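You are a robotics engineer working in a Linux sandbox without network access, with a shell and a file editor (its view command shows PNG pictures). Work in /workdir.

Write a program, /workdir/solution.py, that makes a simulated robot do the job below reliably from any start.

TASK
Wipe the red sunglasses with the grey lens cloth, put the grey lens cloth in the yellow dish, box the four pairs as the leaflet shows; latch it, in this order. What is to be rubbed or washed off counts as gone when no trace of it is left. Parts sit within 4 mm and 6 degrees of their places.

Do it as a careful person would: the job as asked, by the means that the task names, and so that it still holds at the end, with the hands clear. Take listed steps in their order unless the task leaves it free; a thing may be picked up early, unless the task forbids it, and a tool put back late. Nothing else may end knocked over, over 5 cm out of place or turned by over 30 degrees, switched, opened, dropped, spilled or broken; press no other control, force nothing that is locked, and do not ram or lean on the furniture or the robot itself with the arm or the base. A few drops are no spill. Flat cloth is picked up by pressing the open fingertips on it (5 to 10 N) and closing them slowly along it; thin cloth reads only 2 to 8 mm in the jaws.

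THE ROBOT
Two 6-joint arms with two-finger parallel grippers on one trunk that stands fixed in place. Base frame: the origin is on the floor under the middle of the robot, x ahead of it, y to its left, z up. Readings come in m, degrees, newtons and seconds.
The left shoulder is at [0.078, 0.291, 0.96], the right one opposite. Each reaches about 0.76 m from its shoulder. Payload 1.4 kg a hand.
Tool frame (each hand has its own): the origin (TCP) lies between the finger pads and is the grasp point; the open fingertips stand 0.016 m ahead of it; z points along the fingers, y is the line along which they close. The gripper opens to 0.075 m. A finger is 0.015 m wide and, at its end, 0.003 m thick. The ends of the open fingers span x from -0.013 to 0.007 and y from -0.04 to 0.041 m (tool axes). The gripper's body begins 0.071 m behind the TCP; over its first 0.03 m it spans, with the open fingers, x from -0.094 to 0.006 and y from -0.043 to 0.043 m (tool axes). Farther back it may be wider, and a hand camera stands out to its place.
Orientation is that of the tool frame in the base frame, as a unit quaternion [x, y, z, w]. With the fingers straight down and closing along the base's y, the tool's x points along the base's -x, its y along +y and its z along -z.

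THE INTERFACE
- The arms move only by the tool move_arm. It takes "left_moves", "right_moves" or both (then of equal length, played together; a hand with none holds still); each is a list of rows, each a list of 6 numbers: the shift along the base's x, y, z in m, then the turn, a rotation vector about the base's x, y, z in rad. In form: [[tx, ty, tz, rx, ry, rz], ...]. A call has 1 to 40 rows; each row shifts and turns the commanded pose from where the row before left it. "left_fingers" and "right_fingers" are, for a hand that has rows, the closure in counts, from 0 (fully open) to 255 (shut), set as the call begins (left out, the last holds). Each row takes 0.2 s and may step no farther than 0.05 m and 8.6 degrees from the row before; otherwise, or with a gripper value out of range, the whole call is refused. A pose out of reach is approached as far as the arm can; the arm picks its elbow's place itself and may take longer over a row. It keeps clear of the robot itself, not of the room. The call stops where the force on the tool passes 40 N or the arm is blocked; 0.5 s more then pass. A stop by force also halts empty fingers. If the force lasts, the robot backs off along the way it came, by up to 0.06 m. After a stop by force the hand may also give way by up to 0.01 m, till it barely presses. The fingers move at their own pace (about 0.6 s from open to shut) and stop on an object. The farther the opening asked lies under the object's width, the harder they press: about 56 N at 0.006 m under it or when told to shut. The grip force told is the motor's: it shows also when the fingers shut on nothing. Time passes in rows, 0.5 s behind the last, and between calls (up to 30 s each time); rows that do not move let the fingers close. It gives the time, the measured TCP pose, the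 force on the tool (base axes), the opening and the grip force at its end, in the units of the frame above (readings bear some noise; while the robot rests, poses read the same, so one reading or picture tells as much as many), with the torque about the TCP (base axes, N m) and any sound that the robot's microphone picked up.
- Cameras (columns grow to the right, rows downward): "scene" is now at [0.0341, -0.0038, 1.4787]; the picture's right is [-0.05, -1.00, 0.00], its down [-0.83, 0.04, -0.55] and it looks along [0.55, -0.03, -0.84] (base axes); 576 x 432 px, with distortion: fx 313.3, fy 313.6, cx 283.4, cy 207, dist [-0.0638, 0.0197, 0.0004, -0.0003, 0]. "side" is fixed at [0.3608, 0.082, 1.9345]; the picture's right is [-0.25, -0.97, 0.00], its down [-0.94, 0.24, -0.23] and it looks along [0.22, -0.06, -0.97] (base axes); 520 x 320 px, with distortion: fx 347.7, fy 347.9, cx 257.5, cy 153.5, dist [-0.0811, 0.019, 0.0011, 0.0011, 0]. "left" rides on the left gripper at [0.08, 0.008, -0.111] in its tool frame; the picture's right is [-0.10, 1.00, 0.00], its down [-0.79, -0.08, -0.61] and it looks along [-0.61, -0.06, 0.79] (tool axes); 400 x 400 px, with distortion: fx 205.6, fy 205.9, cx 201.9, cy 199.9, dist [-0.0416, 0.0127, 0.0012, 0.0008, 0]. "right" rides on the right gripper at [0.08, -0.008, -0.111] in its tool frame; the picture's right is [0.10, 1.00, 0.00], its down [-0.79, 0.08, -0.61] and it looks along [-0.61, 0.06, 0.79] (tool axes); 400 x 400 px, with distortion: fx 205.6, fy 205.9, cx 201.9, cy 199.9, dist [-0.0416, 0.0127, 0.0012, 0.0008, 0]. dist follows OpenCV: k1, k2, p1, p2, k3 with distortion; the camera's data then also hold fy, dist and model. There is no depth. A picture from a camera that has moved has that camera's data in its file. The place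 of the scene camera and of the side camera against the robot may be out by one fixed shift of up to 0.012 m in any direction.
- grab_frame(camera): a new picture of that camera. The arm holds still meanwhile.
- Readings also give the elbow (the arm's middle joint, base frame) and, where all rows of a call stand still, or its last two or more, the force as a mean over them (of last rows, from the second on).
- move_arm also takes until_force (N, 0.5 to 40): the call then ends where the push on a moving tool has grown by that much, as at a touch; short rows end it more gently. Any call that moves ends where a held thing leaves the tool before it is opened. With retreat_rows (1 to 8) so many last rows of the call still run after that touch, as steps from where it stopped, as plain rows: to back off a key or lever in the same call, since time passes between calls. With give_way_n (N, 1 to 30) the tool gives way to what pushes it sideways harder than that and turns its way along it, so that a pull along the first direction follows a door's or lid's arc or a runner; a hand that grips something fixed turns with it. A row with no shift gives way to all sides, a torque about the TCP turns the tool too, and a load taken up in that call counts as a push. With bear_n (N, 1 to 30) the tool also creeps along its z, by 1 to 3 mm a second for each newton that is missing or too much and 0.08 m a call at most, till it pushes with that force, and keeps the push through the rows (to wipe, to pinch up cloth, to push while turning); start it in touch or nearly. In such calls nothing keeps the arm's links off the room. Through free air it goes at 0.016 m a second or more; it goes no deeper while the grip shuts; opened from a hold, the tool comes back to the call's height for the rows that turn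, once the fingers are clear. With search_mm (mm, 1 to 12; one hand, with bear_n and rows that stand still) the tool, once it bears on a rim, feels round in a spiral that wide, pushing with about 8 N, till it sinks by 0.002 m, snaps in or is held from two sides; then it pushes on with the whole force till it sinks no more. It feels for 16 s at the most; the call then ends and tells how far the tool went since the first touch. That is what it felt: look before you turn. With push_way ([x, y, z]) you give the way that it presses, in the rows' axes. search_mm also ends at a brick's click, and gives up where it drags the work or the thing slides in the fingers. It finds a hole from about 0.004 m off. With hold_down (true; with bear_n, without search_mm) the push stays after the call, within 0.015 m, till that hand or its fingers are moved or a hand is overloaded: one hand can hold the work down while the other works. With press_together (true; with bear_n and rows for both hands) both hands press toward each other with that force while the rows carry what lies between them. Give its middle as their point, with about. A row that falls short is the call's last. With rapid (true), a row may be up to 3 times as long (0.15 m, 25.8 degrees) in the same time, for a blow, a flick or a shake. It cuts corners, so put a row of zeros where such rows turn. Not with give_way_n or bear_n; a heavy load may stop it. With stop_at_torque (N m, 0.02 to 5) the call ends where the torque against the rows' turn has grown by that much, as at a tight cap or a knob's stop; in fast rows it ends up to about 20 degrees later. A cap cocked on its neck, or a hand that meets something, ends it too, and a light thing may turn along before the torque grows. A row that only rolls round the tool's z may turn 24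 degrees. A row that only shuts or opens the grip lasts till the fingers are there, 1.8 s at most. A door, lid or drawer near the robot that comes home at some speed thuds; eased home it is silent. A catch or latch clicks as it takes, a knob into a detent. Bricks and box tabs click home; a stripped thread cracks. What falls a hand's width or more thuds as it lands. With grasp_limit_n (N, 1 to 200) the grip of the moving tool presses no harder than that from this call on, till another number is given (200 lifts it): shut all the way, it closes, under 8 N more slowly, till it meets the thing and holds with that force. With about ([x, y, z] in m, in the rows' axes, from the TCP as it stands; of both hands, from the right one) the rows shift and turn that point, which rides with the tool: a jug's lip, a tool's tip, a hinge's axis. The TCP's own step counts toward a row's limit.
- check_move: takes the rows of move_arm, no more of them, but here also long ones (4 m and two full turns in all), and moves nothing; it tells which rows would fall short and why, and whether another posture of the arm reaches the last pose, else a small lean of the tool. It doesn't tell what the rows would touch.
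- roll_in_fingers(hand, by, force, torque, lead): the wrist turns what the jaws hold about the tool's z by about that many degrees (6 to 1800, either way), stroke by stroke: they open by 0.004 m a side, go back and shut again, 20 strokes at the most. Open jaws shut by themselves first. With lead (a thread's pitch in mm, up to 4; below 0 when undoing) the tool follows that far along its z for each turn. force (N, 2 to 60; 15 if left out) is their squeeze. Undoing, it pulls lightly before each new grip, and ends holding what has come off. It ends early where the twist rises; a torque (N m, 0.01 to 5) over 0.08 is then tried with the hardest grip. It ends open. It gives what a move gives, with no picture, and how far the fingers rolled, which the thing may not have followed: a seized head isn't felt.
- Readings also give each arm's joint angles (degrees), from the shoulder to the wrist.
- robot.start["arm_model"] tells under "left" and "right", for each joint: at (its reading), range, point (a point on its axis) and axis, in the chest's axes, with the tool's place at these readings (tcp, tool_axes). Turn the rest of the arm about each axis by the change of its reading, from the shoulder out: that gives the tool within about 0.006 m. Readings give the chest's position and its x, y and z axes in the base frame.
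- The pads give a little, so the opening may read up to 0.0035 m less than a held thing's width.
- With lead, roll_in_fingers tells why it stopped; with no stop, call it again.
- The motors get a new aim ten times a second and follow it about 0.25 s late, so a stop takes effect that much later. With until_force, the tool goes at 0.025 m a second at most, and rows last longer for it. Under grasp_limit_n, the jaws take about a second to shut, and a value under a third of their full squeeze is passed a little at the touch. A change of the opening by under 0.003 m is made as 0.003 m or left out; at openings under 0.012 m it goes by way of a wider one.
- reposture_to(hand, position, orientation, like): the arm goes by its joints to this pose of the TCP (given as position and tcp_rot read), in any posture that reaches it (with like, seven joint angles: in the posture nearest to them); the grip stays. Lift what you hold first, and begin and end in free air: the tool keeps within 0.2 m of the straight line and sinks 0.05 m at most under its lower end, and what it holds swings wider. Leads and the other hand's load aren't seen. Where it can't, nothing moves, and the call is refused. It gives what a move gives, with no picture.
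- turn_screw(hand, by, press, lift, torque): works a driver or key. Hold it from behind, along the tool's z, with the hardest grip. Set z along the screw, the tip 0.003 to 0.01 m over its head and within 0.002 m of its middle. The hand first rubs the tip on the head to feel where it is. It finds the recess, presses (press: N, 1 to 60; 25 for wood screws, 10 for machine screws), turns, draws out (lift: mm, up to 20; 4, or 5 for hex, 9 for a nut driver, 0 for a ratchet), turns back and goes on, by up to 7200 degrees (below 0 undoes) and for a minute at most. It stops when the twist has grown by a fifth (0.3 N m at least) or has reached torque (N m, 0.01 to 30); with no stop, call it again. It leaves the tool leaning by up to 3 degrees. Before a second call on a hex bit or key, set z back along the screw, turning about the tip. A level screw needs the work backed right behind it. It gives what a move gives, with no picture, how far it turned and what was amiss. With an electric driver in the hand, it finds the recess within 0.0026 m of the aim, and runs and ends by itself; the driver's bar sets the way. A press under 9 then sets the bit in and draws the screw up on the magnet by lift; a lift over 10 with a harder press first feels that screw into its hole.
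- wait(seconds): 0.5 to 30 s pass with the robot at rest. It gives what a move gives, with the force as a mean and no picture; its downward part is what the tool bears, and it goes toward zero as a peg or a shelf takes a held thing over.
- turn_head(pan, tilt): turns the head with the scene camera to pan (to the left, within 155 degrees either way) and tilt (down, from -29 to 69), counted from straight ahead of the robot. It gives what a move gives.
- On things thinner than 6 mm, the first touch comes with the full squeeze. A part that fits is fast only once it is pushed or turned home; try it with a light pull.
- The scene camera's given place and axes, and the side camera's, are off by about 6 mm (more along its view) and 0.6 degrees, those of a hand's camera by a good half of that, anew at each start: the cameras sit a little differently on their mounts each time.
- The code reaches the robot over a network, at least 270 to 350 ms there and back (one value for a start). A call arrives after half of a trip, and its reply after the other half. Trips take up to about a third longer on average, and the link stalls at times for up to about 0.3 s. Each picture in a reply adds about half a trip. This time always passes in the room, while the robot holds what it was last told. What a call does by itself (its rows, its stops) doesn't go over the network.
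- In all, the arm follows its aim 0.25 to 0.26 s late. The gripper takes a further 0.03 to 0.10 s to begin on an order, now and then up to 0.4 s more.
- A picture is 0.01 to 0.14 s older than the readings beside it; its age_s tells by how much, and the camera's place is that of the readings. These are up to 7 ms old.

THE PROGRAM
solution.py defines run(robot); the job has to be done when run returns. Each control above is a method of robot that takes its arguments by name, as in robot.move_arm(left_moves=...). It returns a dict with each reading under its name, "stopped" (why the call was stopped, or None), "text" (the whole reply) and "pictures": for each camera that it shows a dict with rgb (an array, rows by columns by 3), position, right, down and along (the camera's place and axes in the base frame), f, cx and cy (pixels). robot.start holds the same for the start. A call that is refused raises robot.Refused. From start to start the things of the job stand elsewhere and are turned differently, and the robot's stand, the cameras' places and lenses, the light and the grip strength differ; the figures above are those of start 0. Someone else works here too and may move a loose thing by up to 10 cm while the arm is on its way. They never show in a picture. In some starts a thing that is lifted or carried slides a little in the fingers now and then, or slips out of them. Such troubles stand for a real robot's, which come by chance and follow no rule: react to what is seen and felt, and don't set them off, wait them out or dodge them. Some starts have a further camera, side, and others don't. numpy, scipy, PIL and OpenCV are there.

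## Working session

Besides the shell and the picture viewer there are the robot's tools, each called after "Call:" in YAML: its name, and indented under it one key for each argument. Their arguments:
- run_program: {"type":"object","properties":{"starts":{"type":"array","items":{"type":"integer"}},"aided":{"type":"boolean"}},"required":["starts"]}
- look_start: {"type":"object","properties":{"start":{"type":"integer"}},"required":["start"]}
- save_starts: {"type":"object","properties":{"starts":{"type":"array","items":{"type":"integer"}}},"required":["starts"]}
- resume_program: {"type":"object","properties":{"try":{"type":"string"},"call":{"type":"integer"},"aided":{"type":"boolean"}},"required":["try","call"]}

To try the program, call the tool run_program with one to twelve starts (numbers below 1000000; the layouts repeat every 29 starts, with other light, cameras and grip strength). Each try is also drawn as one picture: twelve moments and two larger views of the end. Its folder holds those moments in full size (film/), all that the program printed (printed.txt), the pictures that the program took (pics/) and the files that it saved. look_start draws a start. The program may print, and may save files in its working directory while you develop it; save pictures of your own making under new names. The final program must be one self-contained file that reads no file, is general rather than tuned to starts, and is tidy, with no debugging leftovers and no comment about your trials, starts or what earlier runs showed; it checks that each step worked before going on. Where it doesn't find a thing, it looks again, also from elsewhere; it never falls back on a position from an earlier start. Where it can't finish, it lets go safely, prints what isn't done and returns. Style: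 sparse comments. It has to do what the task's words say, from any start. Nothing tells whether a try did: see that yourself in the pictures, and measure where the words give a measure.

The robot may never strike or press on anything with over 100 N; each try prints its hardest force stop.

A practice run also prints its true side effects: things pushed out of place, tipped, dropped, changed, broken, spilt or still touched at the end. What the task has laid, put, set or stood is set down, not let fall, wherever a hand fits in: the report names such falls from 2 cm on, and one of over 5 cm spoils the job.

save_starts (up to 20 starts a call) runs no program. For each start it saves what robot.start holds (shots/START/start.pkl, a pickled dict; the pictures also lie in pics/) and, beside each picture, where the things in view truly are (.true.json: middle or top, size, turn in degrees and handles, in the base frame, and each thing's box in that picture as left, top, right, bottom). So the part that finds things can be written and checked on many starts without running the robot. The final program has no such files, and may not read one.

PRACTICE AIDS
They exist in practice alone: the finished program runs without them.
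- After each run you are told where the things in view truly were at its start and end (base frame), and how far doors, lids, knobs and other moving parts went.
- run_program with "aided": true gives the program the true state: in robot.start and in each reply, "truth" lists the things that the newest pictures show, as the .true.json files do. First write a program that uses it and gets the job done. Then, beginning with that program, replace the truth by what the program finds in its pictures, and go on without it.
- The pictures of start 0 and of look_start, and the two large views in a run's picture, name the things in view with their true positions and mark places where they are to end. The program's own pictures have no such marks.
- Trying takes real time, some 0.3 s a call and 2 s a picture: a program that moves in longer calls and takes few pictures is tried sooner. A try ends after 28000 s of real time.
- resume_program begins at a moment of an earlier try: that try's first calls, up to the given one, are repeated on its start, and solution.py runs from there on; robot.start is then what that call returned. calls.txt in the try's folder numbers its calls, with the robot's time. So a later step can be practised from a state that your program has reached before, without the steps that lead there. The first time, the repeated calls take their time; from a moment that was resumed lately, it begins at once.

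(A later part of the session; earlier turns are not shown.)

```bash
cd /workdir && cat src/f_job.py | head -420
```

```text
CLOTH = "cloth"
TIP = shift(-0.002, 0, -0.014)
FOOT, SEAT, RELEASE, OVERRUN = -0.004, -0.0155, 0.0126, 0.0012
FOLDED = np.radians([83.5, 88.5])
GRASPS = [(30, 0), (24, 0), (18, 0), (12, 0), (6, 0), (0, 0), (0, 6), (0, 12), (0, 18), (0, 24), (0, 32)]
PINCHES = [(0, 0), (0, 0), (0.02, -0.02), (-0.04, 0), (-0.04, -0.04), (0, -0.05), (-0.08, -0.02)]
ALONG = np.array([(20, 33), (64, 33), (64, 24), (20, 24), (22, 16), (64, 16), (62, 8), (28, 8)]) / 1000
ACROSS = np.array([(21, 34), (25, 9), (34, 7), (32, 35), (43, 35), (43, 7), (54, 7), (54, 35), (64, 33), (64, 9)]) / 1000


def raised(goal, height):
    """A far pose lifted, and leaned so that it stays in reach."""
    return shift(-0.14 * height, 0, height) @ goal @ turn("y", -110 * height)


def withdrawn(T, distance):
    """The pose lifted within the plane of the jaws."""
    return pose(distance * unit(UP - T[2, 1] * T[:3, 1])) @ T


def vantage(arm, target, distance, yaw=0.0, least=0):
    """The steepest pose in reach from which the hand's camera sees the target beside its fingers."""
    for pitch in range(least, 70, 3):
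        goal = hand(target, yaw, pitch) @ pose(-np.array([0.08, 0, -0.111]) - distance * np.array([-0.28, 0, 0.96]))
        if arm.reaches(goal, 50):
            return goal
    raise Failed("the %s hand can't look at %s" % (arm.side, np.round(target, 2)))


def reaching(arm, point):
    """The steepest pose with the fingertips at a point out on the desk; leaning more, the camera would touch."""
    x, y = point[:2] - arm.points[0, :2]
    for pitch in range(28, 48):
        goal = hand(point, np.degrees(np.arctan2(y, x)), pitch) @ TIP
        if arm.reaches(shift(z=0.025) @ goal, 31):
            return goal


def in_slot(pair, height, tilt):
    """A pair's place in the box's frame, raised by height and tilted forward about its foot."""
    foot = shift(SLOTS[pair.colour] + SEAT - pair.bridge[0] + FOOT, 0, BOX_FLOOR + height)
    return foot @ turn("y", -tilt) @ shift(-FOOT)


class Job:
    def __init__(self, robot):
        self.robot = robot
        self.left, self.right = self.arms = Arm(robot, "left"), Arm(robot, "right")
        self.left.other, self.right.other = self.right, self.left
        self.scene = Scene(self.arms)
        self.pairs = {colour: Pair(colour) for colour in ("green", "orange", "white", "red")}
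        self.cloth = None

    # Looking

    def picture(self, camera):
        return self.robot.grab_frame(camera=camera)["pictures"][camera]

    def look(self, arm, update=True):
        view = View(self.picture(arm.side))
        mask_gripper(view, arm.mount, arm.width)
        view.pose = arm.tcp @ arm.mount
        if update:
            self.scene.update(arm, view)
            show(self, view, 'scene')  #D
        return view

    def look_at_box(self, arm):
        view = self.look(arm)
        if not view.box_seen:
            raise Failed("the box doesn't show as it should")
        return view

    def home_in(self, arm, goal, within, point=(0, 0, 0), slack=0.0):
        """Corrects the hand till a picture shows it at a goal that is fixed to the box."""
        goal = inv(self.scene.box) @ goal
        for k in range(3):
            self.look(arm)
            P('   home', mm(weights(goal, point) @ gap(goal, inv(self.scene.box) @ arm.tcp)))  #D
            if arm.settle(self.scene.box @ goal, within * (1 + k / 3), point, slack):
                return

    def nearest(self, point):
        return self.left if apply(inv(self.scene.box), point)[1] > 0 else self.right

    def find_box(self):
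        for pan in (None, 0, 25, -25):
            if pan is not None:
                self.robot.turn_head(pan=pan, tilt=52)
            place, miss = scan(View(self.picture("scene")), box_marks(), [0.48, 0, 0.75, 0], [0.16, 0.28, 0.56])
            P('box scan', place, miss)  #D
            if miss < 0.5:
                self.scene.assume([0, 1, 3], place[[0, 1, 3]], [0.012, 0.012, 0.03])
                return place
        raise Failed("the box wasn't found")

    def survey(self):
        for arm in self.arms:
            self.park(arm)
        place = self.find_box()
        self.scene.assume([4, 5, 2, 6], place, [0.012, 0.012, 0.012, 0.03])
        for arm in self.arms:
            s, pictures = arm.sign, [self.picture(arm.side)]
            for goal in (hand([-0.05, s * 0.26, 0.15]), hand([0, s * 0.05, 0.15], -s * 20, 25)):
                arm.go(self.scene.box @ goal, hold=5)
                pictures.append(self.picture(arm.side))
            arm.mount = fit_mount(pictures, arm)
            self.look_at_box(arm)
            arm.go(self.scene.box @ hand([-0.01, 0, 0.10], -s * 90, 30), hold=5)
            self.look(arm)
            self.sweep(arm, [pair for pair in self.pairs.values() if pair.pose is None])
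        self.park(self.left)

    def spot(self, pair, view, centre, spans):
        for block in ([-BOX_X, -BOX_Y, 0, BOX_X, BOX_Y, BOX_TOP], BOX_WALLS[-1]):
            mask(view, apply(self.scene.box, corners(block)))
        place, _ = scan(view, {pair.colour: pair.tubes()[::2, :3]}, [*centre[:2], *self.scene.x[[2, 6]]], spans)
        fit = pair.locate(view, flat(place), LYING)
        show(self, view, 'spot', pair)  #D
        if fit and fit.count > 50:
            pair.pose = fit.pose
            return True
        return False

    def sweep(self, arm, pairs, x=-0.05, y=0.28, swing=0.64):
        """Looks down on one half of the board; tells whether all these pairs were found there."""
        arm.go(self.scene.board @ hand([x, arm.sign * y, 0.15], 0, 3 + 250 * (x + 0.05)), hold=5)
        view = self.look(arm)
        return all([self.spot(pair, view, arm.tcp[:3, 3], [0.12, 0.2, swing]) for pair in pairs])

    def find(self, pair):
        """Takes a close look at a pair on the board, and seeks it anew if it isn't where it was."""
        sweeps = [(arm, x, y) for x, y in ((-0.05, 0.28), (0.03, 0.36)) for arm in self.arms]
        for _ in range(4):
            if pair.pose is not None:
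                arm, middle = self.nearest(pair.pose[:3, 3]), apply(pair.pose, [0.03, 0, 0.03])
                arm.go(vantage(arm, middle, 0.2), hold=5, width=None if arm.held else OPEN)
                view = self.look(arm)
                fit = pair.locate(view, flat([*pair.pose[:2, 3], self.scene.x[2], rotvec(pair.pose)[2]]), LYING)
                show(self, view, 'near', pair)  #D
                if fit and fit.count > 50:
                    pair.pose = fit.pose
                    return arm
                if self.spot(pair, view, middle, [0.14, 0.14, np.pi]):
                    continue
                sweeps.sort(key=lambda sweep: sweep[0] is not arm)
            if not any(self.sweep(arm, [pair], x, y, np.pi) for arm, x, y in sweeps):
                break
        raise Failed("the %s pair wasn't found" % pair.colour)

    def check_hold(self, arm, spreads):
        pair, view = arm.held, self.look(arm)
        fit = pair.locate(view, view.pose @ inv(arm.mount) @ pair.in_hand, spreads, self.scene.box, loose=SLID, least=0.35)
        show(self, view, 'held', pair)  #D
        if not fit:
            raise Failed("the %s pair doesn't show in the hand" % pair.colour)
        P('   in hand change', err(inv(pair.in_hand), inv(arm.mount @ inv(view.pose) @ fit.pose)))  #D
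        pair.in_hand = arm.mount @ inv(view.pose) @ fit.pose

    def inspect(self, arm, folds=None):
        """Measures the pair that the other hand holds out."""
        pair, view = arm.other.held, self.look(arm, False)
        fit = pair.locate(view, pair.pose, OFFERED, folds=folds)
        show(self, view, 'inspect', pair)  #D
        if not fit:
            raise Failed("the %s pair doesn't show where it is held" % pair.colour)
        P('    ', err(pair.pose, fit.pose))  #D
        pair.pose, pair.folds = fit.pose, np.clip(fit.folds, 0, FOLDED)

    # Taking and putting back

    def park(self, arm):
        arm.go(hand([0.28, arm.sign * 0.36, 0.97]), speed=0.2, hold=4)

    def seize(self, arm, pair, opening):
        arm.grip(0, hold=6, grasp_limit_n=25)
        P('width', arm.width)  #D
        if 0.0015 < arm.width < 0.008:
            arm.held = pair
        else:
            arm.grip(opening)
        return arm.held is pair

    def take(self, pair, arm, height):
        s, opening = arm.sign, pair.opening if pair.folds.max() > 1 else 0.03
        for pitch, twist in GRASPS:
            twist = pair.swung(turn("z", s * twist))
            grasp = twist @ pair.grasp(s, pitch, height)
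            if arm.reaches(shift(z=0.06) @ pair.pose @ grasp):
                break
        else:
            raise Failed("the %s pair is out of reach" % pair.colour)
        P('grasp', pitch, rotvec(twist))  #D
        arm.go(shift(z=0.07) @ pair.pose @ grasp, shift(z=0.035) @ pair.pose @ grasp, width=opening, hold=4)
        view = self.look(arm)
        fit = pair.locate(view, pair.pose, LYING)
        show(self, view, 'last', pair)  #D
        if not fit or norm(gap(pair.pose, fit.pose)[:2]) > 0.012:
            raise Failed("the %s pair has been moved" % pair.colour)
        pair.pose = flat([*blend(pair.pose, fit.pose, 0.7)[:2, 3], self.scene.x[2], rotvec(fit.pose)[2]])
        arm.settle(shift(z=0.02) @ pair.pose @ grasp, opening / 10, slack=0.002)
        arm.creep(pair.pose @ grasp)
        arm.settle(pair.pose @ grasp, 0.0015, slack=0.0015)
        P('grasp err', err(pair.pose @ grasp, arm.tcp))  #D
        if norm(gap(pair.pose @ grasp, arm.tcp)[:3]) > 0.006 or not self.seize(arm, pair, opening):
            arm.creep(withdrawn(arm.tcp, 0.025))
            raise Failed("the bridge of the %s pair wasn't caught" % pair.colour)
        pair.home = pair.pose @ twist
        pair.in_hand = pair.gripped(inv(pair.home) @ arm.tcp)
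        arm.go(shift(z=0.06) @ arm.tcp, speed=0.08, hold=4)
        self.check_hold(arm, SEIZED)

    def put_back(self, arm):
        pair = arm.held
        if arm.tcp[2, 3] > self.scene.x[2] + 0.2:
            arm.go(hand([0.36, arm.sign * 0.14, 0.99], -arm.sign * 85, 42), hold=0)
        arm.go(shift(z=0.06) @ pair.home @ inv(pair.in_hand), hold=5)
        with suppress(Failed):
            self.check_hold(arm, HELD)
        arm.go(shift(z=0.006) @ pair.home @ inv(pair.in_hand), within=0.002, speed=0.05)
        arm.go(shift(z=-0.001) @ pair.home @ inv(pair.in_hand), speed=0.02)
        pair.pose, arm.held = pair.home, None
        arm.grip(0.02, hold=4)
        arm.go(shift(z=0.07) @ arm.tcp, speed=0.08, hold=0)

    # The cloth

    def pinch(self, arm, goal):
        arm.go(shift(z=0.025) @ goal, width=0.024, within=0.004, speed=0.1)
        arm.go(goal, speed=0.05, learn=False)
        arm.push([-0.7, 0, -5])
        P('pinch', goal[:3, 3], err(goal, arm.tcp), arm.force)  #D
        arm.grip(0.013, hold=1)
        arm.grip(0, hold=3, grasp_limit_n=200)
        P('   width', arm.width)  #D
        arm.go(raised(goal, 0.11 if arm.width > EMPTY else 0.03), speed=0.05, learn=False)
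        return arm.width > EMPTY

    def fetch_cloth(self, arm):
        """The cloth doesn't show in the pictures, so it is felt for, first behind the board to the right of the box."""
        if self.cloth is None:
            self.cloth = apply(self.scene.board, [BOARD_X + 0.118, -BOX_Y - 0.077, -0.002])
        goals = [reaching(arm, self.cloth + [x, y, 0]) for x, y in PINCHES]
        for k, goal in enumerate(goal for goal in goals if goal is not None):
            if k == 0:
                arm.go(shift(x=-0.04) @ raised(goal, 0.1), hold=0, width=0.024)
            if self.pinch(arm, goal):
                arm.held = CLOTH
                arm.go(hand([0.40, arm.sign * 0.25, 1.03], -arm.sign * 20, 25))
                return
        raise Failed("no cloth was felt")

    def lay_cloth(self, arm, point):
        goal = reaching(arm, point + 0.01 * UP)
        if goal is None:
            raise Failed("the place for the cloth is out of reach")
        arm.go(raised(goal, 0.11), hold=0)
        arm.go(goal, speed=0.05)
        P('laid', err(goal, arm.tcp), arm.width)  #D
        self.cloth, arm.held = point, None
        arm.grip(0.04, hold=5)
        arm.go(shift(x=-0.02) @ raised(goal, 0.12), speed=0.06)
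        arm.grip(0, hold=4)
        if arm.width > EMPTY:
            arm.held = CLOTH
            raise Failed("the cloth clings to the fingers")
        self.park(arm)

    def over_lens(self, y, z, height, pitch=18):
        return self.pairs["red"].pose @ pose(lens_points(y, z)) @ turn("y", -90) @ hand(UP * height, 0, pitch) @ TIP

    def rub(self, side, strokes):
        """A cloth that has caught on the frame lifts the holding hand; it is then worked off toward the outer corner."""
        pair, wiper, holder = self.pairs["red"], self.right, self.left
        for strokes in (strokes, ACROSS, ACROSS):
            self.inspect(wiper)
            in_hand = inv(holder.tcp) @ pair.pose
            L0 = holder.tcp  #D
            wiper.go(self.over_lens(side * 0.04, 0.032, 0.04), hold=0)
            wiper.go(*(self.over_lens(side * y, z, -0.006) for y, z in [(0.04, 0.025), *strokes]), speed=0.04, hold=0, learn=False)
            P('rub', side, mm(apply(inv(pair.pose) @ wiper.tcp, [.002, 0, .014])), err(L0, holder.tcp), wiper.width, holder.width)  #D
            pressed = holder.tcp[2, 3]
            wiper.go(self.over_lens(side * 0.04, 0.02, 0.035), speed=0.06, hold=0, learn=False)
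            pair.pose = holder.tcp @ in_hand
            wiper.go(self.over_lens(0, 0.04, 0.06), hold=5)
            pair.pose = holder.tcp @ in_hand
            P('   rise', mm(holder.tcp[2, 3] - pressed))  #D
            if holder.tcp[2, 3] < pressed + 0.008:
                return
        raise Failed("the cloth has caught on the red pair")

    def smudged(self):
        """The sides whose lens stays bright somewhere in every view, though the dark hand is mirrored all over it."""
        pair, wiper = self.pairs["red"], self.right
        (points, inside), layers = lens_map(), []
        across = np.array([-0.088, -0.054, -0.02, 0.02, 0.054, 0.088])
        for y, z, pitch in [(y, 0.032, 14) for y in across] + [(-y, 0.046, 3) for y in across]:
            while pitch < 20 and wiper.solve(self.over_lens(y, z, 0.024, pitch - 1), READY)[1] > 0.0005:
                pitch += 1
            wiper.go(self.over_lens(y, z, 0.024, pitch))
            view = self.look(wiper, False)
            fit = pair.fit(view, pair.pose, pair.folds, OFFERED, None)
            layers.append(sample(view.rgb, view.project(apply(inv(view.pose) @ fit.pose, points))))
        pickle.dump(layers, open('layers%d.pkl' % self.robot.n, 'wb'))  #D
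        rim = np.percentile(np.median(layers, axis=0) @ TONES["red"], 95)
        marks = ndimage.binary_opening((np.min(layers, axis=0)[..., 1] > 0.4 * rim) & inside, np.ones((3, 3)))
        P('smudges', rim, [marks[points[..., 1] * side > 0].sum() for side in (1, -1)])  #D
        return [side for side in (1, -1) if marks[points[..., 1] * side > 0].any()]

    def wipe(self):
        pair, wiper, holder = self.pairs["red"], self.right, self.left
        if not wiper.held:
            self.fetch_cloth(wiper)
        self.find(pair)
        self.take(pair, holder, 0.003)
        shown = hand([0.34, 0.03, 1.0], -80, 68, 85) @ inv(pair.grasp(1, 30))
        holder.go(hand([0.38, 0.13, 0.98], -85, 40, 25), shown @ inv(pair.in_hand), hold=5)
        pair.pose = holder.tcp @ pair.in_hand
        wiper.go(hand([0.40, -0.25, 1.03], 20, 25), self.over_lens(0, 0.02, 0.12), hold=0)
        wiper.go(self.over_lens(0, 0.04, 0.06), hold=5)
        sides = [1, -1]
        for _ in range(3):
            for strokes in (ALONG, ACROSS):
                for side in sides:
                    self.rub(side, strokes)
            sides = self.smudged()
            if not sides:
                break
        else:
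            print("Not sure: something on the red pair's lenses still looks like a mark, and doesn't rub off.")
        wiper.go(self.over_lens(0, 0.02, 0.13, 24), hand([0.34, -0.2, 1.05], 60, 45))
        self.put_back(holder)

    def hand_over(self):
        giver, taker, tip = self.right, self.left, np.array([0.34, 0, 1.1])
        taker.go(hand(tip + [0, 0.13, -0.04], -85, 78), width=OPEN)
        giver.go(hand(tip, 85, 80) @ TIP, within=0.003)
        for offset in ([0, 0.018, -0.045], [0, 0.03, -0.055], [0, 0.005, -0.05], [0, 0.04, -0.025]):
            taker.go(hand(tip + offset, -85, 78), speed=0.08, within=0.003)
            taker.grip(0, hold=5, grasp_limit_n=200)
            P('handover', offset, taker.width, giver.width)  #D
            if EMPTY < taker.width < 0.004:
                giver.held, taker.held = None, CLOTH
                giver.grip(0.02)
                giver.go(giver.tcp @ shift(z=-0.09), speed=0.08)
                self.park(giver)
                return
            taker.grip(OPEN)
        raise Failed("the cloth didn't pass from hand to hand")

    def find_dish(self):
        arm, height = self.left, self.scene.x[2]
        arm.go(hand([0.30, 0.34, 1.0], -10, 20))
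        view = View(self.picture("scene"))
        self.scene.register(view)
        show(self, view, 'register')  #D
        dish = dish_middle(view, height)
        P('dish', dish)  #D
        for y in (0.2, 0.32, 0.44, 0.26):
            aim = apply(self.scene.board, [0.2, y, 0]) if dish is None else dish
            goal = reaching(arm, aim - [0.02, 0, 0])
            if goal is not None:
                arm.go(shift(x=-0.04) @ raised(goal, 0.16), hold=5)
                dish = dish_middle(self.look(arm), height)
                P('dish', dish)  #D
                if dish is not None and norm(dish - aim) < 0.02:
                    return dish
        raise Failed("the yellow dish wasn't found in reach")

    def put_cloth_away(self):
        if not (self.left.held or self.right.held):
            self.fetch_cloth(self.nearest(self.cloth))
        if self.right.held:
            self.hand_over()
        self.lay_cloth(self.left, self.find_dish())

    # Folding and boxing

    def fold(self, holder):
        """With the temples upward, the other hand's fingertip sweeps them shut, the inner one first."""
        pair, pusher, s = holder.held, holder.other, holder.sign
        shown = hand([0.30, -s * 0.01, 1.12], -s * 92, 90, -s * 83) @ inv(pair.grasp(s, 30)) @ inv(pair.in_hand)
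        shown[0, 3] += 0.304 - apply(shown, [0, 0, -0.11])[0]
        holder.go(hand([0.34, s * 0.15, 1.0], -s * 80, 45, -s * 20), shown, hold=5)
        pair.pose = holder.tcp @ pair.in_hand
        lean = turn("x", -s * 42) @ turn("y", -10) @ turn("z", 180)
        hinge = np.array(pair.shape["temple"][:3]) / 1000

        def at(side, degrees, back=0.0, off=0.0):
            p = (hinge + rot(-UP * np.radians(degrees)) @ [0.047, 0.008 + off, -0.004]) * [1, side, 1]
            spin = side * (80 - 0.45 * degrees if side == s else 20 - 0.22 * degrees)
            return pair.pose @ pose(p) @ lean @ turn("z", spin) @ shift(z=-back)

        watch = pair.pose @ shift(0.075, 0, 0.03) @ lean @ shift(z=-0.085)
        pusher.go(watch @ shift(z=-0.06), watch, hold=5, width=0)
        self.inspect(pusher)
        for k, side in ((1, 1), (0, -1)):
            shut = np.degrees(FOLDED[k])
            for overshoot in (5, 10, 14):
                if pair.folds[k] > FOLDED[k] - np.radians(4):
                    break
                pusher.go(at(side, 0, 0.07, 0.02), at(side, 0, 0, 0.02), speed=0.1)
                pusher.go(*(at(side, a) for a in np.linspace(0, shut + overshoot, 8)), speed=0.06)
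                P('pushed', err(at(side, shut + overshoot), pusher.tcp), pusher.force, holder.force)  #D
                pusher.go(at(side, shut, 0, 0.02), at(side, shut, 0.07, 0.03), watch, speed=0.1, hold=5)
                self.inspect(pusher, [np.where(np.arange(2) == k, a, pair.folds) for a in np.linspace(FOLDED[k], 0, 5)])
            if pair.folds[k] < FOLDED[k] - np.radians(6):
                raise Failed("a temple of the %s pair doesn't fold" % pair.colour)
        pusher.go(watch @ shift(z=-0.06), speed=0.2, hold=0)
        self.park(pusher)
        holder.go(hand([0.32, s * 0.08, 1.02], -s * 90, 55, -s * 30), hold=0)

    def over_slot(self, pair, height=0.0, tilt=0.0):
        return self.scene.box @ in_slot(pair, height, tilt)

    def least_tilt(self, arm, pair):
        """The least forward tilt of a pair in its slot with which the arm reaches and its wrist clears the lid."""
        lid = inv(self.scene.box @ LID_PIVOT @ turn("y", 10))
```

```bash
cd /workdir && cp solution.py final_054.py && rm -rf src_054 && cp -r src src_054 && sed -n 420,660p src/f_job.py && cat src/main.py
```

```text
        lid = inv(self.scene.box @ LID_PIVOT @ turn("y", 10))
        for tilt in range(25):
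            goal = self.over_slot(pair, 0, tilt) @ inv(pair.in_hand)
            if arm.reaches(goal) and apply(lid @ goal, arm.bulge(arm.solve(goal, READY)[0]))[:, 0].max() < -0.011:
                return tilt
        raise Failed("the %s slot is out of reach" % pair.colour)

    def stow(self, arm, spreads=HELD):
        pair, s = arm.held, arm.sign
        arm.go(self.scene.box @ shift(-0.02, s * 0.17, 0.09) @ inv(pair.in_hand), hold=5)
        self.check_hold(arm, spreads)
        tilt = self.least_tilt(arm, pair)
        P('tilt', tilt)  #D
        arm.go(*(self.over_slot(pair, h, tilt + more) @ inv(pair.in_hand) for h, more in ((0.07, 4), (0.04, 2))), hold=5)
        self.look_at_box(arm)
        above = arm.lifted(self.over_slot(pair, 0.026, tilt) @ inv(pair.in_hand), 0.006)
        arm.settle(above, 0.002, apply(pair.in_hand, [FOOT, 0, 0]), 0.005)
        self.look_at_box(arm)
        self.set_down(arm, tilt)

    def set_down(self, arm, tilt):
        """Aims a little toward the arm, since the pair settles away from the leaning hand."""
        pair, foot = arm.held, apply(arm.held.in_hand, [FOOT, 0, 0])
        aim = shift(y=arm.sign * OVERRUN) @ shift(*-pair.drift)

        def goal(height):
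            return arm.lifted(aim @ self.over_slot(pair, 0, tilt) @ inv(pair.in_hand), height)

        def error():
            return apply(arm.tcp, foot) - apply(goal(0), foot)

        for high in (0.003, 0.005, 0.007):
            arm.creep(goal(0.007), foot)
            self.home_in(arm, goal(0.006), 0.0008, foot, 0.004)
            for depth in (0.001, 0.002, 0.003):
                if error()[2] > 0.0007:
                    arm.creep(arm.lifted(arm.tcp, -error()[2] - depth), foot, 0.02, learn=False)
            P('down', mm(error()), truth(self, pair.colour), np.degrees(gap(goal(0), arm.tcp)[3:]).round(1))  #D
            if norm(error()[:2]) < 0.0018 and error()[2] < high:
                break
        if norm(error()) > 0.007:
            raise Failed("the %s pair doesn't go down into its slot" % pair.colour)
        arm.ease()
        self.picture(arm.side); P('before', truth(self, pair.colour)); T0 = arm.tcp  #D
        arm.held, pair.boxed_by = None, arm
        arm.grip(RELEASE, hold=4)
        P('lurch', err(T0, arm.tcp))  #D
        if tilt > 4:
            released, bridge = arm.tcp, apply(pair.in_hand, pair.bridge)
            for share in (0.7, 1):
                arm.settle(displaced(released, share * tilt * np.array([0.00062, 0, 0, 0, -0.0033, 0])), 0.0012, bridge, 0.002)
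        self.picture(arm.side); P('after', truth(self, pair.colour), arm.width)  #D
        self.withdraw(arm, pair)

    def withdraw(self, arm, pair):
        arm.creep(withdrawn(arm.tcp, 0.025))
        arm.go(shift(min(0, 0.01 - SLOTS[pair.colour]), 0, 0.045) @ arm.tcp, hold=0)

    def misplaced(self, pair):
        """Measures the shift and the turn by which a boxed pair is off its place."""
        arm = pair.boxed_by
        target = apply(self.scene.box, [min(SLOTS[pair.colour] + SEAT, 0.015), 0, 0.04])
        arm.go(vantage(arm, target, 0.19, -arm.sign * 15, 21), width=OPEN, hold=5)
        view = self.look_at_box(arm)
        guesses = [shift(back) @ self.over_slot(pair, 0, tilt) for tilt, back in ((0, 0), (18, 0), (35, 0.005), (55, 0.018))]
        fit = pair.locate(view, guesses, SEATED, self.scene.box)
        show(self, view, 'stowed', pair)  #D
        if not fit:
            raise Failed("the %s pair doesn't show in its slot" % pair.colour)
        pair.pose, error = fit.pose, gap(self.over_slot(pair) @ shift(z=0.022), fit.pose @ shift(z=0.022))
        P('   off', mm(error[:3]), np.degrees(error[3:]).round(1))  #D
        return error

    def reseat(self, pair):
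        """Takes a boxed pair up again, however it leans, and stows it anew."""
        arm, place = pair.boxed_by, inv(self.scene.box) @ pair.pose
        extra = min(0, -np.degrees(rotvec(place)[1]) - self.least_tilt(arm, pair))
        grasp = withdrawn(pose(pair.bridge + [0, arm.sign * 0.006, 0], inv(pair.in_hand)), 0.006)

        def goal(height):
            return withdrawn(self.scene.box @ place @ pair.swung(turn("y", extra)) @ grasp, height)

        arm.go(shift(min(0, 0.01 - SLOTS[pair.colour]), 0, 0.035) @ goal(0.035), goal(0.035), width=pair.opening, hold=4)
        self.look_at_box(arm)
        arm.settle(goal(0.03), 0.002, slack=0.004)
        for _ in range(3):
            arm.creep(goal(0.016))
            self.home_in(arm, goal(0.015), 0.0008, slack=0.002)
            arm.creep(goal(0.001), learn=False)
            P('grasp err', err(goal(0), arm.tcp))  #D
            if norm(gap(goal(0), arm.tcp)[:3]) < 0.005:
                if self.seize(arm, pair, RELEASE):
                    pair.in_hand, pair.boxed_by = pair.gripped(inv(self.scene.box @ place) @ arm.tcp), None
                break
        self.withdraw(arm, pair)
        if arm.held:
            self.stow(arm, RESEIZED)

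    def box_pair(self, pair):
        if not pair.boxed_by:
            arm = self.find(pair)
            self.take(pair, arm, 0.006)
            self.fold(arm)
            keep(self.robot, self, 'folded_' + pair.colour)  #D
            self.stow(arm)
        for k, share in enumerate((0.72, 0.75, 0.8, 0.85, 0.9)):
            error = self.misplaced(pair)
            if norm(error[:3]) < share * 0.004 and norm(error[3:]) < share * np.radians(6):
                self.park(pair.boxed_by)
                return
            if k and norm(error[3:]) < np.radians(8):
                pair.drift = np.clip(pair.drift + error[:2] / 2, -0.003, 0.003)
            self.reseat(pair)
        raise Failed("the %s pair doesn't sit in its place" % pair.colour)

    # Lid and clasp

    def shut_lid(self):
        """The open fingers straddle a side edge of the lid, draw it over and let it down."""
        arm = self.left if self.scene.x[1] < -0.025 else self.right
        s, width = arm.sign, 0.058

        def at(degrees, depth):
            lid = self.scene.box @ LID_PIVOT @ turn("y", degrees)
            goal = hand(apply(lid, [-0.15, s * BOX_Y, 0]), -s * np.interp(degrees, [0, 40], [54, 62]), np.interp(degrees, [20, 70], [60, 78]))
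            x, y, _ = s * lid[:3, 2] @ goal[:3, :3]
            return goal @ turn("z", -np.degrees(np.arctan2(x, y))) @ shift(-0.002, s * width / 2, depth - 0.016)

        if not self.scene.shut:
            arm.go(vantage(arm, apply(self.scene.box, [-0.02, 0, 0.04]), 0.22, -s * 30), width=width, hold=5)
            self.look_at_box(arm)
            arm.go(shift(x=-0.1) @ at(92, -0.04), at(92, -0.03), hold=5)
            arm.go(at(92, 0.05), speed=0.05, within=0.003)
            arm.go(at(75, 0.046), at(60, 0.04), at(45, 0.03), at(22, 0.02), at(12, 0.015), at(4, 0.01), speed=0.05, learn=False)
            arm.go(at(1.5, 0.002), shift(y=s * 0.02) @ at(1.5, 0), speed=0.01, learn=False)
            arm.go(at(10, -0.05))
            self.park(arm)
            self.note_lid()
        if not self.scene.shut:
            raise Failed("the lid is still open")

    def note_lid(self):
        """The lid is down once the coloured marks of the slots no longer show."""
        _, miss = scan(View(self.picture("scene")), box_marks(), self.scene.x[:4], [0.12, 0.12, 0.32])
        P('lid marks', miss)  #D
        self.scene.shut = miss > 0.5

    def latch(self):
        arm = self.left

        def at(degrees):
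            return self.scene.box @ hand(apply(CLASP_PIVOT @ turn("y", degrees), [-0.004, 0, -0.025]), 0, 22, -90) @ TIP

        def view_clasp():
            arm.go(self.scene.box @ hand([-0.115, -0.005, 0.085], 0, 22, -90), width=0, hold=5)
            return self.look_at_box(arm)

        view_clasp()
        for overshoot in (6, 12, 20):
            arm.go(shift(z=0.008) @ at(90), speed=0.05, within=0.002)
            arm.go(*(at(a) for a in np.linspace(80, -overshoot, 7)), speed=0.025, learn=False, hold=4)
            arm.go(shift(-0.02, 0, 0.015) @ at(0), speed=0.05, hold=0)
            view = view_clasp()
            shut = clasp_is_shut(view, self.scene.box)
            show(self, view, 'clasp'); P(view.fit.x, lidtruth(self))  #D
            if shut:
                return
        raise Failed("the clasp isn't shut")

    # Setbacks

    def clear_hands(self):
        """Backs both hands off, puts a held pair back on the board and parks the arms."""
        for arm in self.arms:
            if arm.held and arm.width < EMPTY:
                below = np.r_[arm.tcp[:2, 3], self.scene.x[2]]
                if arm.held is CLOTH:
                    self.cloth = below
                else:
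                    arm.held.pose = pose(below, arm.held.home)
                arm.held = None
        for arm in sorted(self.arms, key=lambda arm: isinstance(arm.held, Pair)):
            with suppress(Failed):
                if arm.tcp[2, 3] < self.scene.x[2] + 0.1:
                    arm.go(shift(-0.01, 0, 0.06) @ arm.tcp @ turn("y", -5), speed=0.06, hold=0)
                else:
                    arm.go(arm.tcp @ shift(z=-0.05), speed=0.08, hold=0)
            if isinstance(arm.held, Pair):
                if arm.adrift:
                    arm.resync()
                self.put_back(arm)
            self.park(arm)
            if arm.adrift:
                arm.resync()

    def recover(self):
        self.clear_hands()
        if all(pair.boxed_by for pair in self.pairs.values()):
            self.note_lid()
        if not self.scene.shut and self.right.mount is not None:
            self.find_box()
            arm = self.right if self.left.held else self.left
            arm.go(vantage(arm, apply(self.scene.box, [-0.02, 0, 0.04]), 0.22, -arm.sign * 30), width=OPEN, hold=5)
            self.look_at_box(arm)
            self.park(arm)

    def attempt(self, step, tries=4):
        for k in range(tries):
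            try:
                if k:
                    self.recover()
                step()
                return True
            except (Failed, self.robot.Refused) as trouble:
                print("Setback:", trouble)
                P('SETBACK', self.robot.n, trouble, [l.strip().split(', ', 1)[-1] for l in traceback.format_exc().split('\n') if 'File' in l][1:])  #D
        return False

    def finish(self):
        for _ in range(3):
            with suppress(Failed, self.robot.Refused):
                self.clear_hands()
                for arm in self.arms:
                    if arm.held is CLOTH:
                        self.lay_cloth(arm, apply(self.scene.board, [BOARD_X + 0.07, arm.sign * 0.2, 0]))
                return
        print("Not done: clearing the hands.")

    def steps(self):
        return [("finding the box", self.survey),
                ("wiping the red sunglasses", self.wipe),
                ("putting the cloth in the yellow dish", self.put_cloth_away),
                *(("boxing the %s pair" % colour, partial(self.box_pair, pair)) for colour, pair in self.pairs.items()),
                ("shutting the lid", self.shut_lid),
                ("latching the clasp", self.latch)]


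def run(robot):
    job = Job(robot)
    steps = job.steps()
    while steps and job.attempt(steps[0][1]):
        del steps[0]
    job.finish()
    print("Not done: %s." % "; ".join(name for name, _ in steps) if steps else "All steps are done.")
```

Call:
run_program:
  starts: [61,67,68,69,70,73,75,79,1003,50021,271828,123453]

```text
start 61: the program ran to its end; ended at 747 s after 309 calls; force stops 0; side effects: none; picture: runs/054_start61/film.png
truly, at the start (base frame, m): red sunglasses middle [0.426, 0.145, 0.776], turned -90.0 degrees; dish top [0.686, 0.169, 0.754], turned -90.0 degrees; green sunglasses middle [0.426, -0.245, 0.776], turned -90.0 degrees; orange sunglasses middle [0.423, 0.315, 0.775], turned -90.0 degrees; white sunglasses middle [0.426, -0.42, 0.776], turned -90.0 degrees; sunglasses box middle [0.487, -0.05, 0.769], turned -90.0 degrees; green sunglasses right temple middle [0.515, -0.17, 0.776], turned to 0.0 degrees (shut 88.0, open 0.0); padded display board middle [0.487, -0.05, 0.751], turned -90.0 degrees; brass clasp middle [0.63, -0.05, 0.991], turned to 90.0 degrees (shut 0.0, open 90.0); sunglasses box lid middle [0.623, -0.05, 0.877], turned to 100.0 degrees (shut 0.0, open 100.0); green sunglasses left temple middle [0.515, -0.32, 0.776], turned to 0.0 degrees (shut 84.0, open 0.0); red sunglasses left temple middle [0.515, 0.07, 0.775], turned to 0.0 degrees (shut 84.0, open 0.0); white sunglasses right temple middle [0.515, -0.345, 0.775], turned to 0.0 degrees (shut 88.0, open 0.0); red sunglasses right temple middle [0.515, 0.22, 0.775], turned to 0.0 degrees (shut 88.0, open 0.0); orange sunglasses left temple middle [0.51, 0.251, 0.776], turned to 0.0 degrees (shut 84.0, open 0.0); orange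 sunglasses right temple middle [0.51, 0.379, 0.776], turned to 0.0 degrees (shut 88.0, open 0.0)
truly, at the end (base frame, m): red sunglasses middle [0.411, -0.05, 0.782], turned -91.0 degrees; dish top [0.686, 0.169, 0.754], turned -90.0 degrees; green sunglasses middle [0.549, -0.051, 0.782], turned -91.0 degrees; orange sunglasses middle [0.501, -0.05, 0.781], turned -90.0 degrees; white sunglasses middle [0.457, -0.05, 0.782], turned -90.0 degrees; brass clasp middle [0.388, -0.05, 0.778], turned to -0.0 degrees (shut 0.0, open 90.0); sunglasses box lid middle [0.487, -0.05, 0.807], turned to -0.0 degrees (shut 0.0, open 100.0); white sunglasses left temple middle [0.472, -0.045, 0.781], turned to 83.5 degrees (shut 84.0, open 0.0); orange sunglasses right temple middle [0.506, -0.066, 0.782], turned to 88.5 degrees (shut 88.0, open 0.0); sunglasses box middle [0.487, -0.05, 0.769], turned -90.0 degrees; padded display board middle [0.487, -0.05, 0.751], turned -90.0 degrees
truly, parts that move: green sunglasses right temple turns from 88 (shut) to 0 (open) degrees: 0 at the start, 0 to 88.5 on the way, 88.5 at the end; brass clasp turns from 0 (shut) to 90 (open) degrees: 90 at the start, -0 to 90 on the way, -0 at the end; sunglasses box lid turns from 0 (shut) to 100 (open) degrees: 100 at the start, -0 to 100 on the way, -0 at the end; green sunglasses left temple turns from 84 (shut) to 0 (open) degrees: 0 at the start, 0 to 83.5 on the way, 83.5 at the end; red sunglasses left temple turns from 84 (shut) to 0 (open) degrees: 0 at the start, 0 to 83.5 on the way, 83.5 at the end; white sunglasses right temple turns from 88 (shut) to 0 (open) degrees: 0 at the start, 0 to 88.5 on the way, 88.5 at the end; red sunglasses right temple turns from 88 (shut)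 to 0 (open) degrees: 0 at the start, 0 to 88.5 on the way, 88.5 at the end; orange sunglasses left temple turns from 84 (shut) to 0 (open) degrees: 0 at the start, 0 to 83.5 on the way, 83.3 at the end
All steps are done.

start 67: the program ran to its end; ended at 812 s after 358 calls; force stops 0; side effects: none; picture: runs/054_start67/film.png
truly, at the start (base frame, m): red sunglasses middle [0.426, 0.145, 0.776], turned -90.0 degrees; dish top [0.686, 0.169, 0.754], turned -90.0 degrees; green sunglasses middle [0.426, -0.245, 0.776], turned -90.0 degrees; orange sunglasses middle [0.423, 0.315, 0.775], turned -90.0 degrees; white sunglasses middle [0.426, -0.42, 0.776], turned -90.0 degrees; sunglasses box middle [0.487, -0.05, 0.769], turned -90.0 degrees; padded display board middle [0.487, -0.05, 0.751], turned -90.0 degrees; green sunglasses right temple middle [0.515, -0.17, 0.776], turned to 0.0 degrees (shut 88.0, open 0.0); brass clasp middle [0.63, -0.05, 0.991], turned to 90.0 degrees (shut 0.0, open 90.0); sunglasses box lid middle [0.623, -0.05, 0.877], turned to 100.0 degrees (shut 0.0, open 100.0); red sunglasses right temple middle [0.515, 0.22, 0.775], turned to 0.0 degrees (shut 88.0, open 0.0); orange sunglasses left temple middle [0.51, 0.251, 0.776], turned to 0.0 degrees (shut 84.0, open 0.0); red sunglasses left temple middle [0.515, 0.07, 0.775], turned to 0.0 degrees (shut 84.0, open 0.0); green sunglasses left temple middle [0.515, -0.32, 0.776], turned to 0.0 degrees (shut 84.0, open 0.0); white sunglasses right temple middle [0.515, -0.345, 0.775], turned to 0.0 degrees (shut 88.0, open 0.0); orange sunglasses right temple middle [0.51, 0.379, 0.776], turned to 0.0 degrees (shut 88.0, open 0.0)
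truly, at the end (base frame, m): red sunglasses middle [0.41, -0.05, 0.782], turned -90.0 degrees; dish top [0.686, 0.169, 0.754], turned -90.0 degrees; green sunglasses middle [0.549, -0.051, 0.782], turned -91.0 degrees; orange sunglasses middle [0.502, -0.049, 0.781], turned -91.0 degrees; white sunglasses middle [0.458, -0.049, 0.782], turned -90.0 degrees; brass clasp middle [0.388, -0.05, 0.778], turned to -0.0 degrees (shut 0.0, open 90.0); sunglasses box lid middle [0.487, -0.05, 0.807], turned to -0.0 degrees (shut 0.0, open 100.0); sunglasses box middle [0.487, -0.05, 0.769], turned -90.0 degrees; padded display board middle [0.487, -0.05, 0.751], turned -90.0 degrees
truly, parts that move: green sunglasses right temple turns from 88 (shut) to 0 (open) degrees: 0 at the start, 0 to 88.5 on the way, 88.2 at the end; brass clasp turns from 0 (shut) to 90 (open) degrees: 90 at the start, -0 to 90 on the way, -0 at the end; sunglasses box lid turns from 0 (shut) to 100 (open) degrees: 100 at the start, -0 to 100 on the way, -0 at the end; red sunglasses right temple turns from 88 (shut) to 0 (open) degrees: 0 at the start, 0 to 88.5 on the way, 88.5 at the end; orange sunglasses left temple turns from 84 (shut) to 0 (open) degrees: 0 at the start, 0 to 83.5 on the way, 83.3 at the end; red sunglasses left temple turns from 84 (shut) to 0 (open) degrees: 0 at the start, 0 to 83.5 on the way, 83.5 at the end; green sunglasses left temple turns from 84 (shut) to 0 (open) degrees: 0 at the start, 0 to 83.5 on the way, 83.5 at the end; white sunglasses right temple turns from 88 (shut) to 0 (open) degrees: 0 at the start, 0 to 88.5 on the way, 88.5 at the end
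All steps are done.

start 68: the program ran to its end; ended at 755 s after 317 calls; force stops 0; side effects: none; picture: runs/054_start68/film.png
truly, at the start (base frame, m): red sunglasses middle [0.376, 0.095, 0.776], turned -90.0 degrees; dish top [0.636, 0.119, 0.754], turned -90.0 degrees; green sunglasses middle [0.376, -0.295, 0.776], turned -90.0 degrees; orange sunglasses middle [0.373, 0.265, 0.775], turned -90.0 degrees; white sunglasses middle [0.376, -0.47, 0.776], turned -90.0 degrees; sunglasses box middle [0.437, -0.1, 0.769], turned -90.0 degrees; green sunglasses right temple middle [0.465, -0.22, 0.776], turned to 0.0 degrees (shut 88.0, open 0.0); padded display board middle [0.437, -0.1, 0.751], turned -90.0 degrees; brass clasp middle [0.58, -0.1, 0.991], turned to 90.0 degrees (shut 0.0, open 90.0); sunglasses box lid middle [0.573, -0.1, 0.877], turned to 100.0 degrees (shut 0.0, open 100.0); red sunglasses left temple middle [0.465, 0.02, 0.775], turned to 0.0 degrees (shut 84.0, open 0.0); red sunglasses right temple middle [0.465, 0.17, 0.775], turned to 0.0 degrees (shut 88.0, open 0.0); orange sunglasses left temple middle [0.46, 0.201, 0.776], turned to 0.0 degrees (shut 84.0, open 0.0); green sunglasses left temple middle [0.465, -0.37, 0.776], turned to 0.0 degrees (shut 84.0, open 0.0); white sunglasses right temple middle [0.465, -0.395, 0.775], turned to 0.0 degrees (shut 88.0, open 0.0); orange sunglasses right temple middle [0.46, 0.329, 0.776], turned to 0.0 degrees (shut 88.0, open 0.0)
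truly, at the end (base frame, m): red sunglasses middle [0.361, -0.1, 0.782], turned -89.0 degrees; dish top [0.636, 0.119, 0.754], turned -90.0 degrees; green sunglasses middle [0.498, -0.101, 0.782], turned -91.0 degrees; orange sunglasses middle [0.451, -0.099, 0.781], turned -91.0 degrees; white sunglasses middle [0.408, -0.1, 0.782], turned -90.0 degrees; brass clasp middle [0.338, -0.1, 0.778], turned to -0.0 degrees (shut 0.0, open 90.0); red sunglasses right temple middle [0.369, -0.105, 0.781], turned to 88.5 degrees (shut 88.0, open 0.0); sunglasses box lid middle [0.437, -0.1, 0.807], turned to -0.0 degrees (shut 0.0, open 100.0); white sunglasses right temple middle [0.415, -0.105, 0.781], turned to 88.5 degrees (shut 88.0, open 0.0); white sunglasses left temple middle [0.423, -0.095, 0.781], turned to 83.5 degrees (shut 84.0, open 0.0); orange sunglasses right temple middle [0.456, -0.115, 0.782], turned to 88.5 degrees (shut 88.0, open 0.0); sunglasses box middle [0.437, -0.1, 0.769], turned -90.0 degrees; padded display board middle [0.437, -0.1, 0.751], turned -90.0 degrees; green sunglasses left temple middle [0.513, -0.096, 0.782], turned to 83.5 degrees (shut 84.0, open 0.0); spray cap middle [0.675, -0.359, 0.848], turned -110.0 degrees; spray pump middle [0.675, -0.359, 0.799], turned -110.0 degrees
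truly, parts that move: green sunglasses right temple turns from 88 (shut) to 0 (open) degrees: 0 at the start, 0 to 88.5 on the way, 88.5 at the end; brass clasp turns from 0 (shut) to 90 (open) degrees: 90 at the start, -0 to 90 on the way, -0 at the end; sunglasses box lid turns from 0 (shut) to 100 (open) degrees: 100 at the start, -0 to 100 on the way, -0 at the end; red sunglasses left temple turns from 84 (shut) to 0 (open) degrees: 0 at the start, 0 to 83.5 on the way, 83.5 at the end; red sunglasses right temple turns from 88 (shut) to 0 (open) degrees: 0 at the start, 0 to 88.5 on the way, 88.5 at the end; orange sunglasses left temple turns from 84 (shut) to 0 (open) degrees: 0 at the start, 0 to 83.5 on the way, 83.3 at the end; green sunglasses left temple turns from 84 (shut) to 0 (open) degrees: 0 at the start, 0 to 83.5 on the way, 83.5 at the end; white sunglasses right temple turns from 88 (shut) to 0 (open) degrees: 0 at the start, 0 to 88.5 on the way, 88.5 at the end
All steps are done.

start 69: the program ran to its end; ended at 752 s after 315 calls; force stops 0; side effects: none; picture: runs/054_start69/film.png
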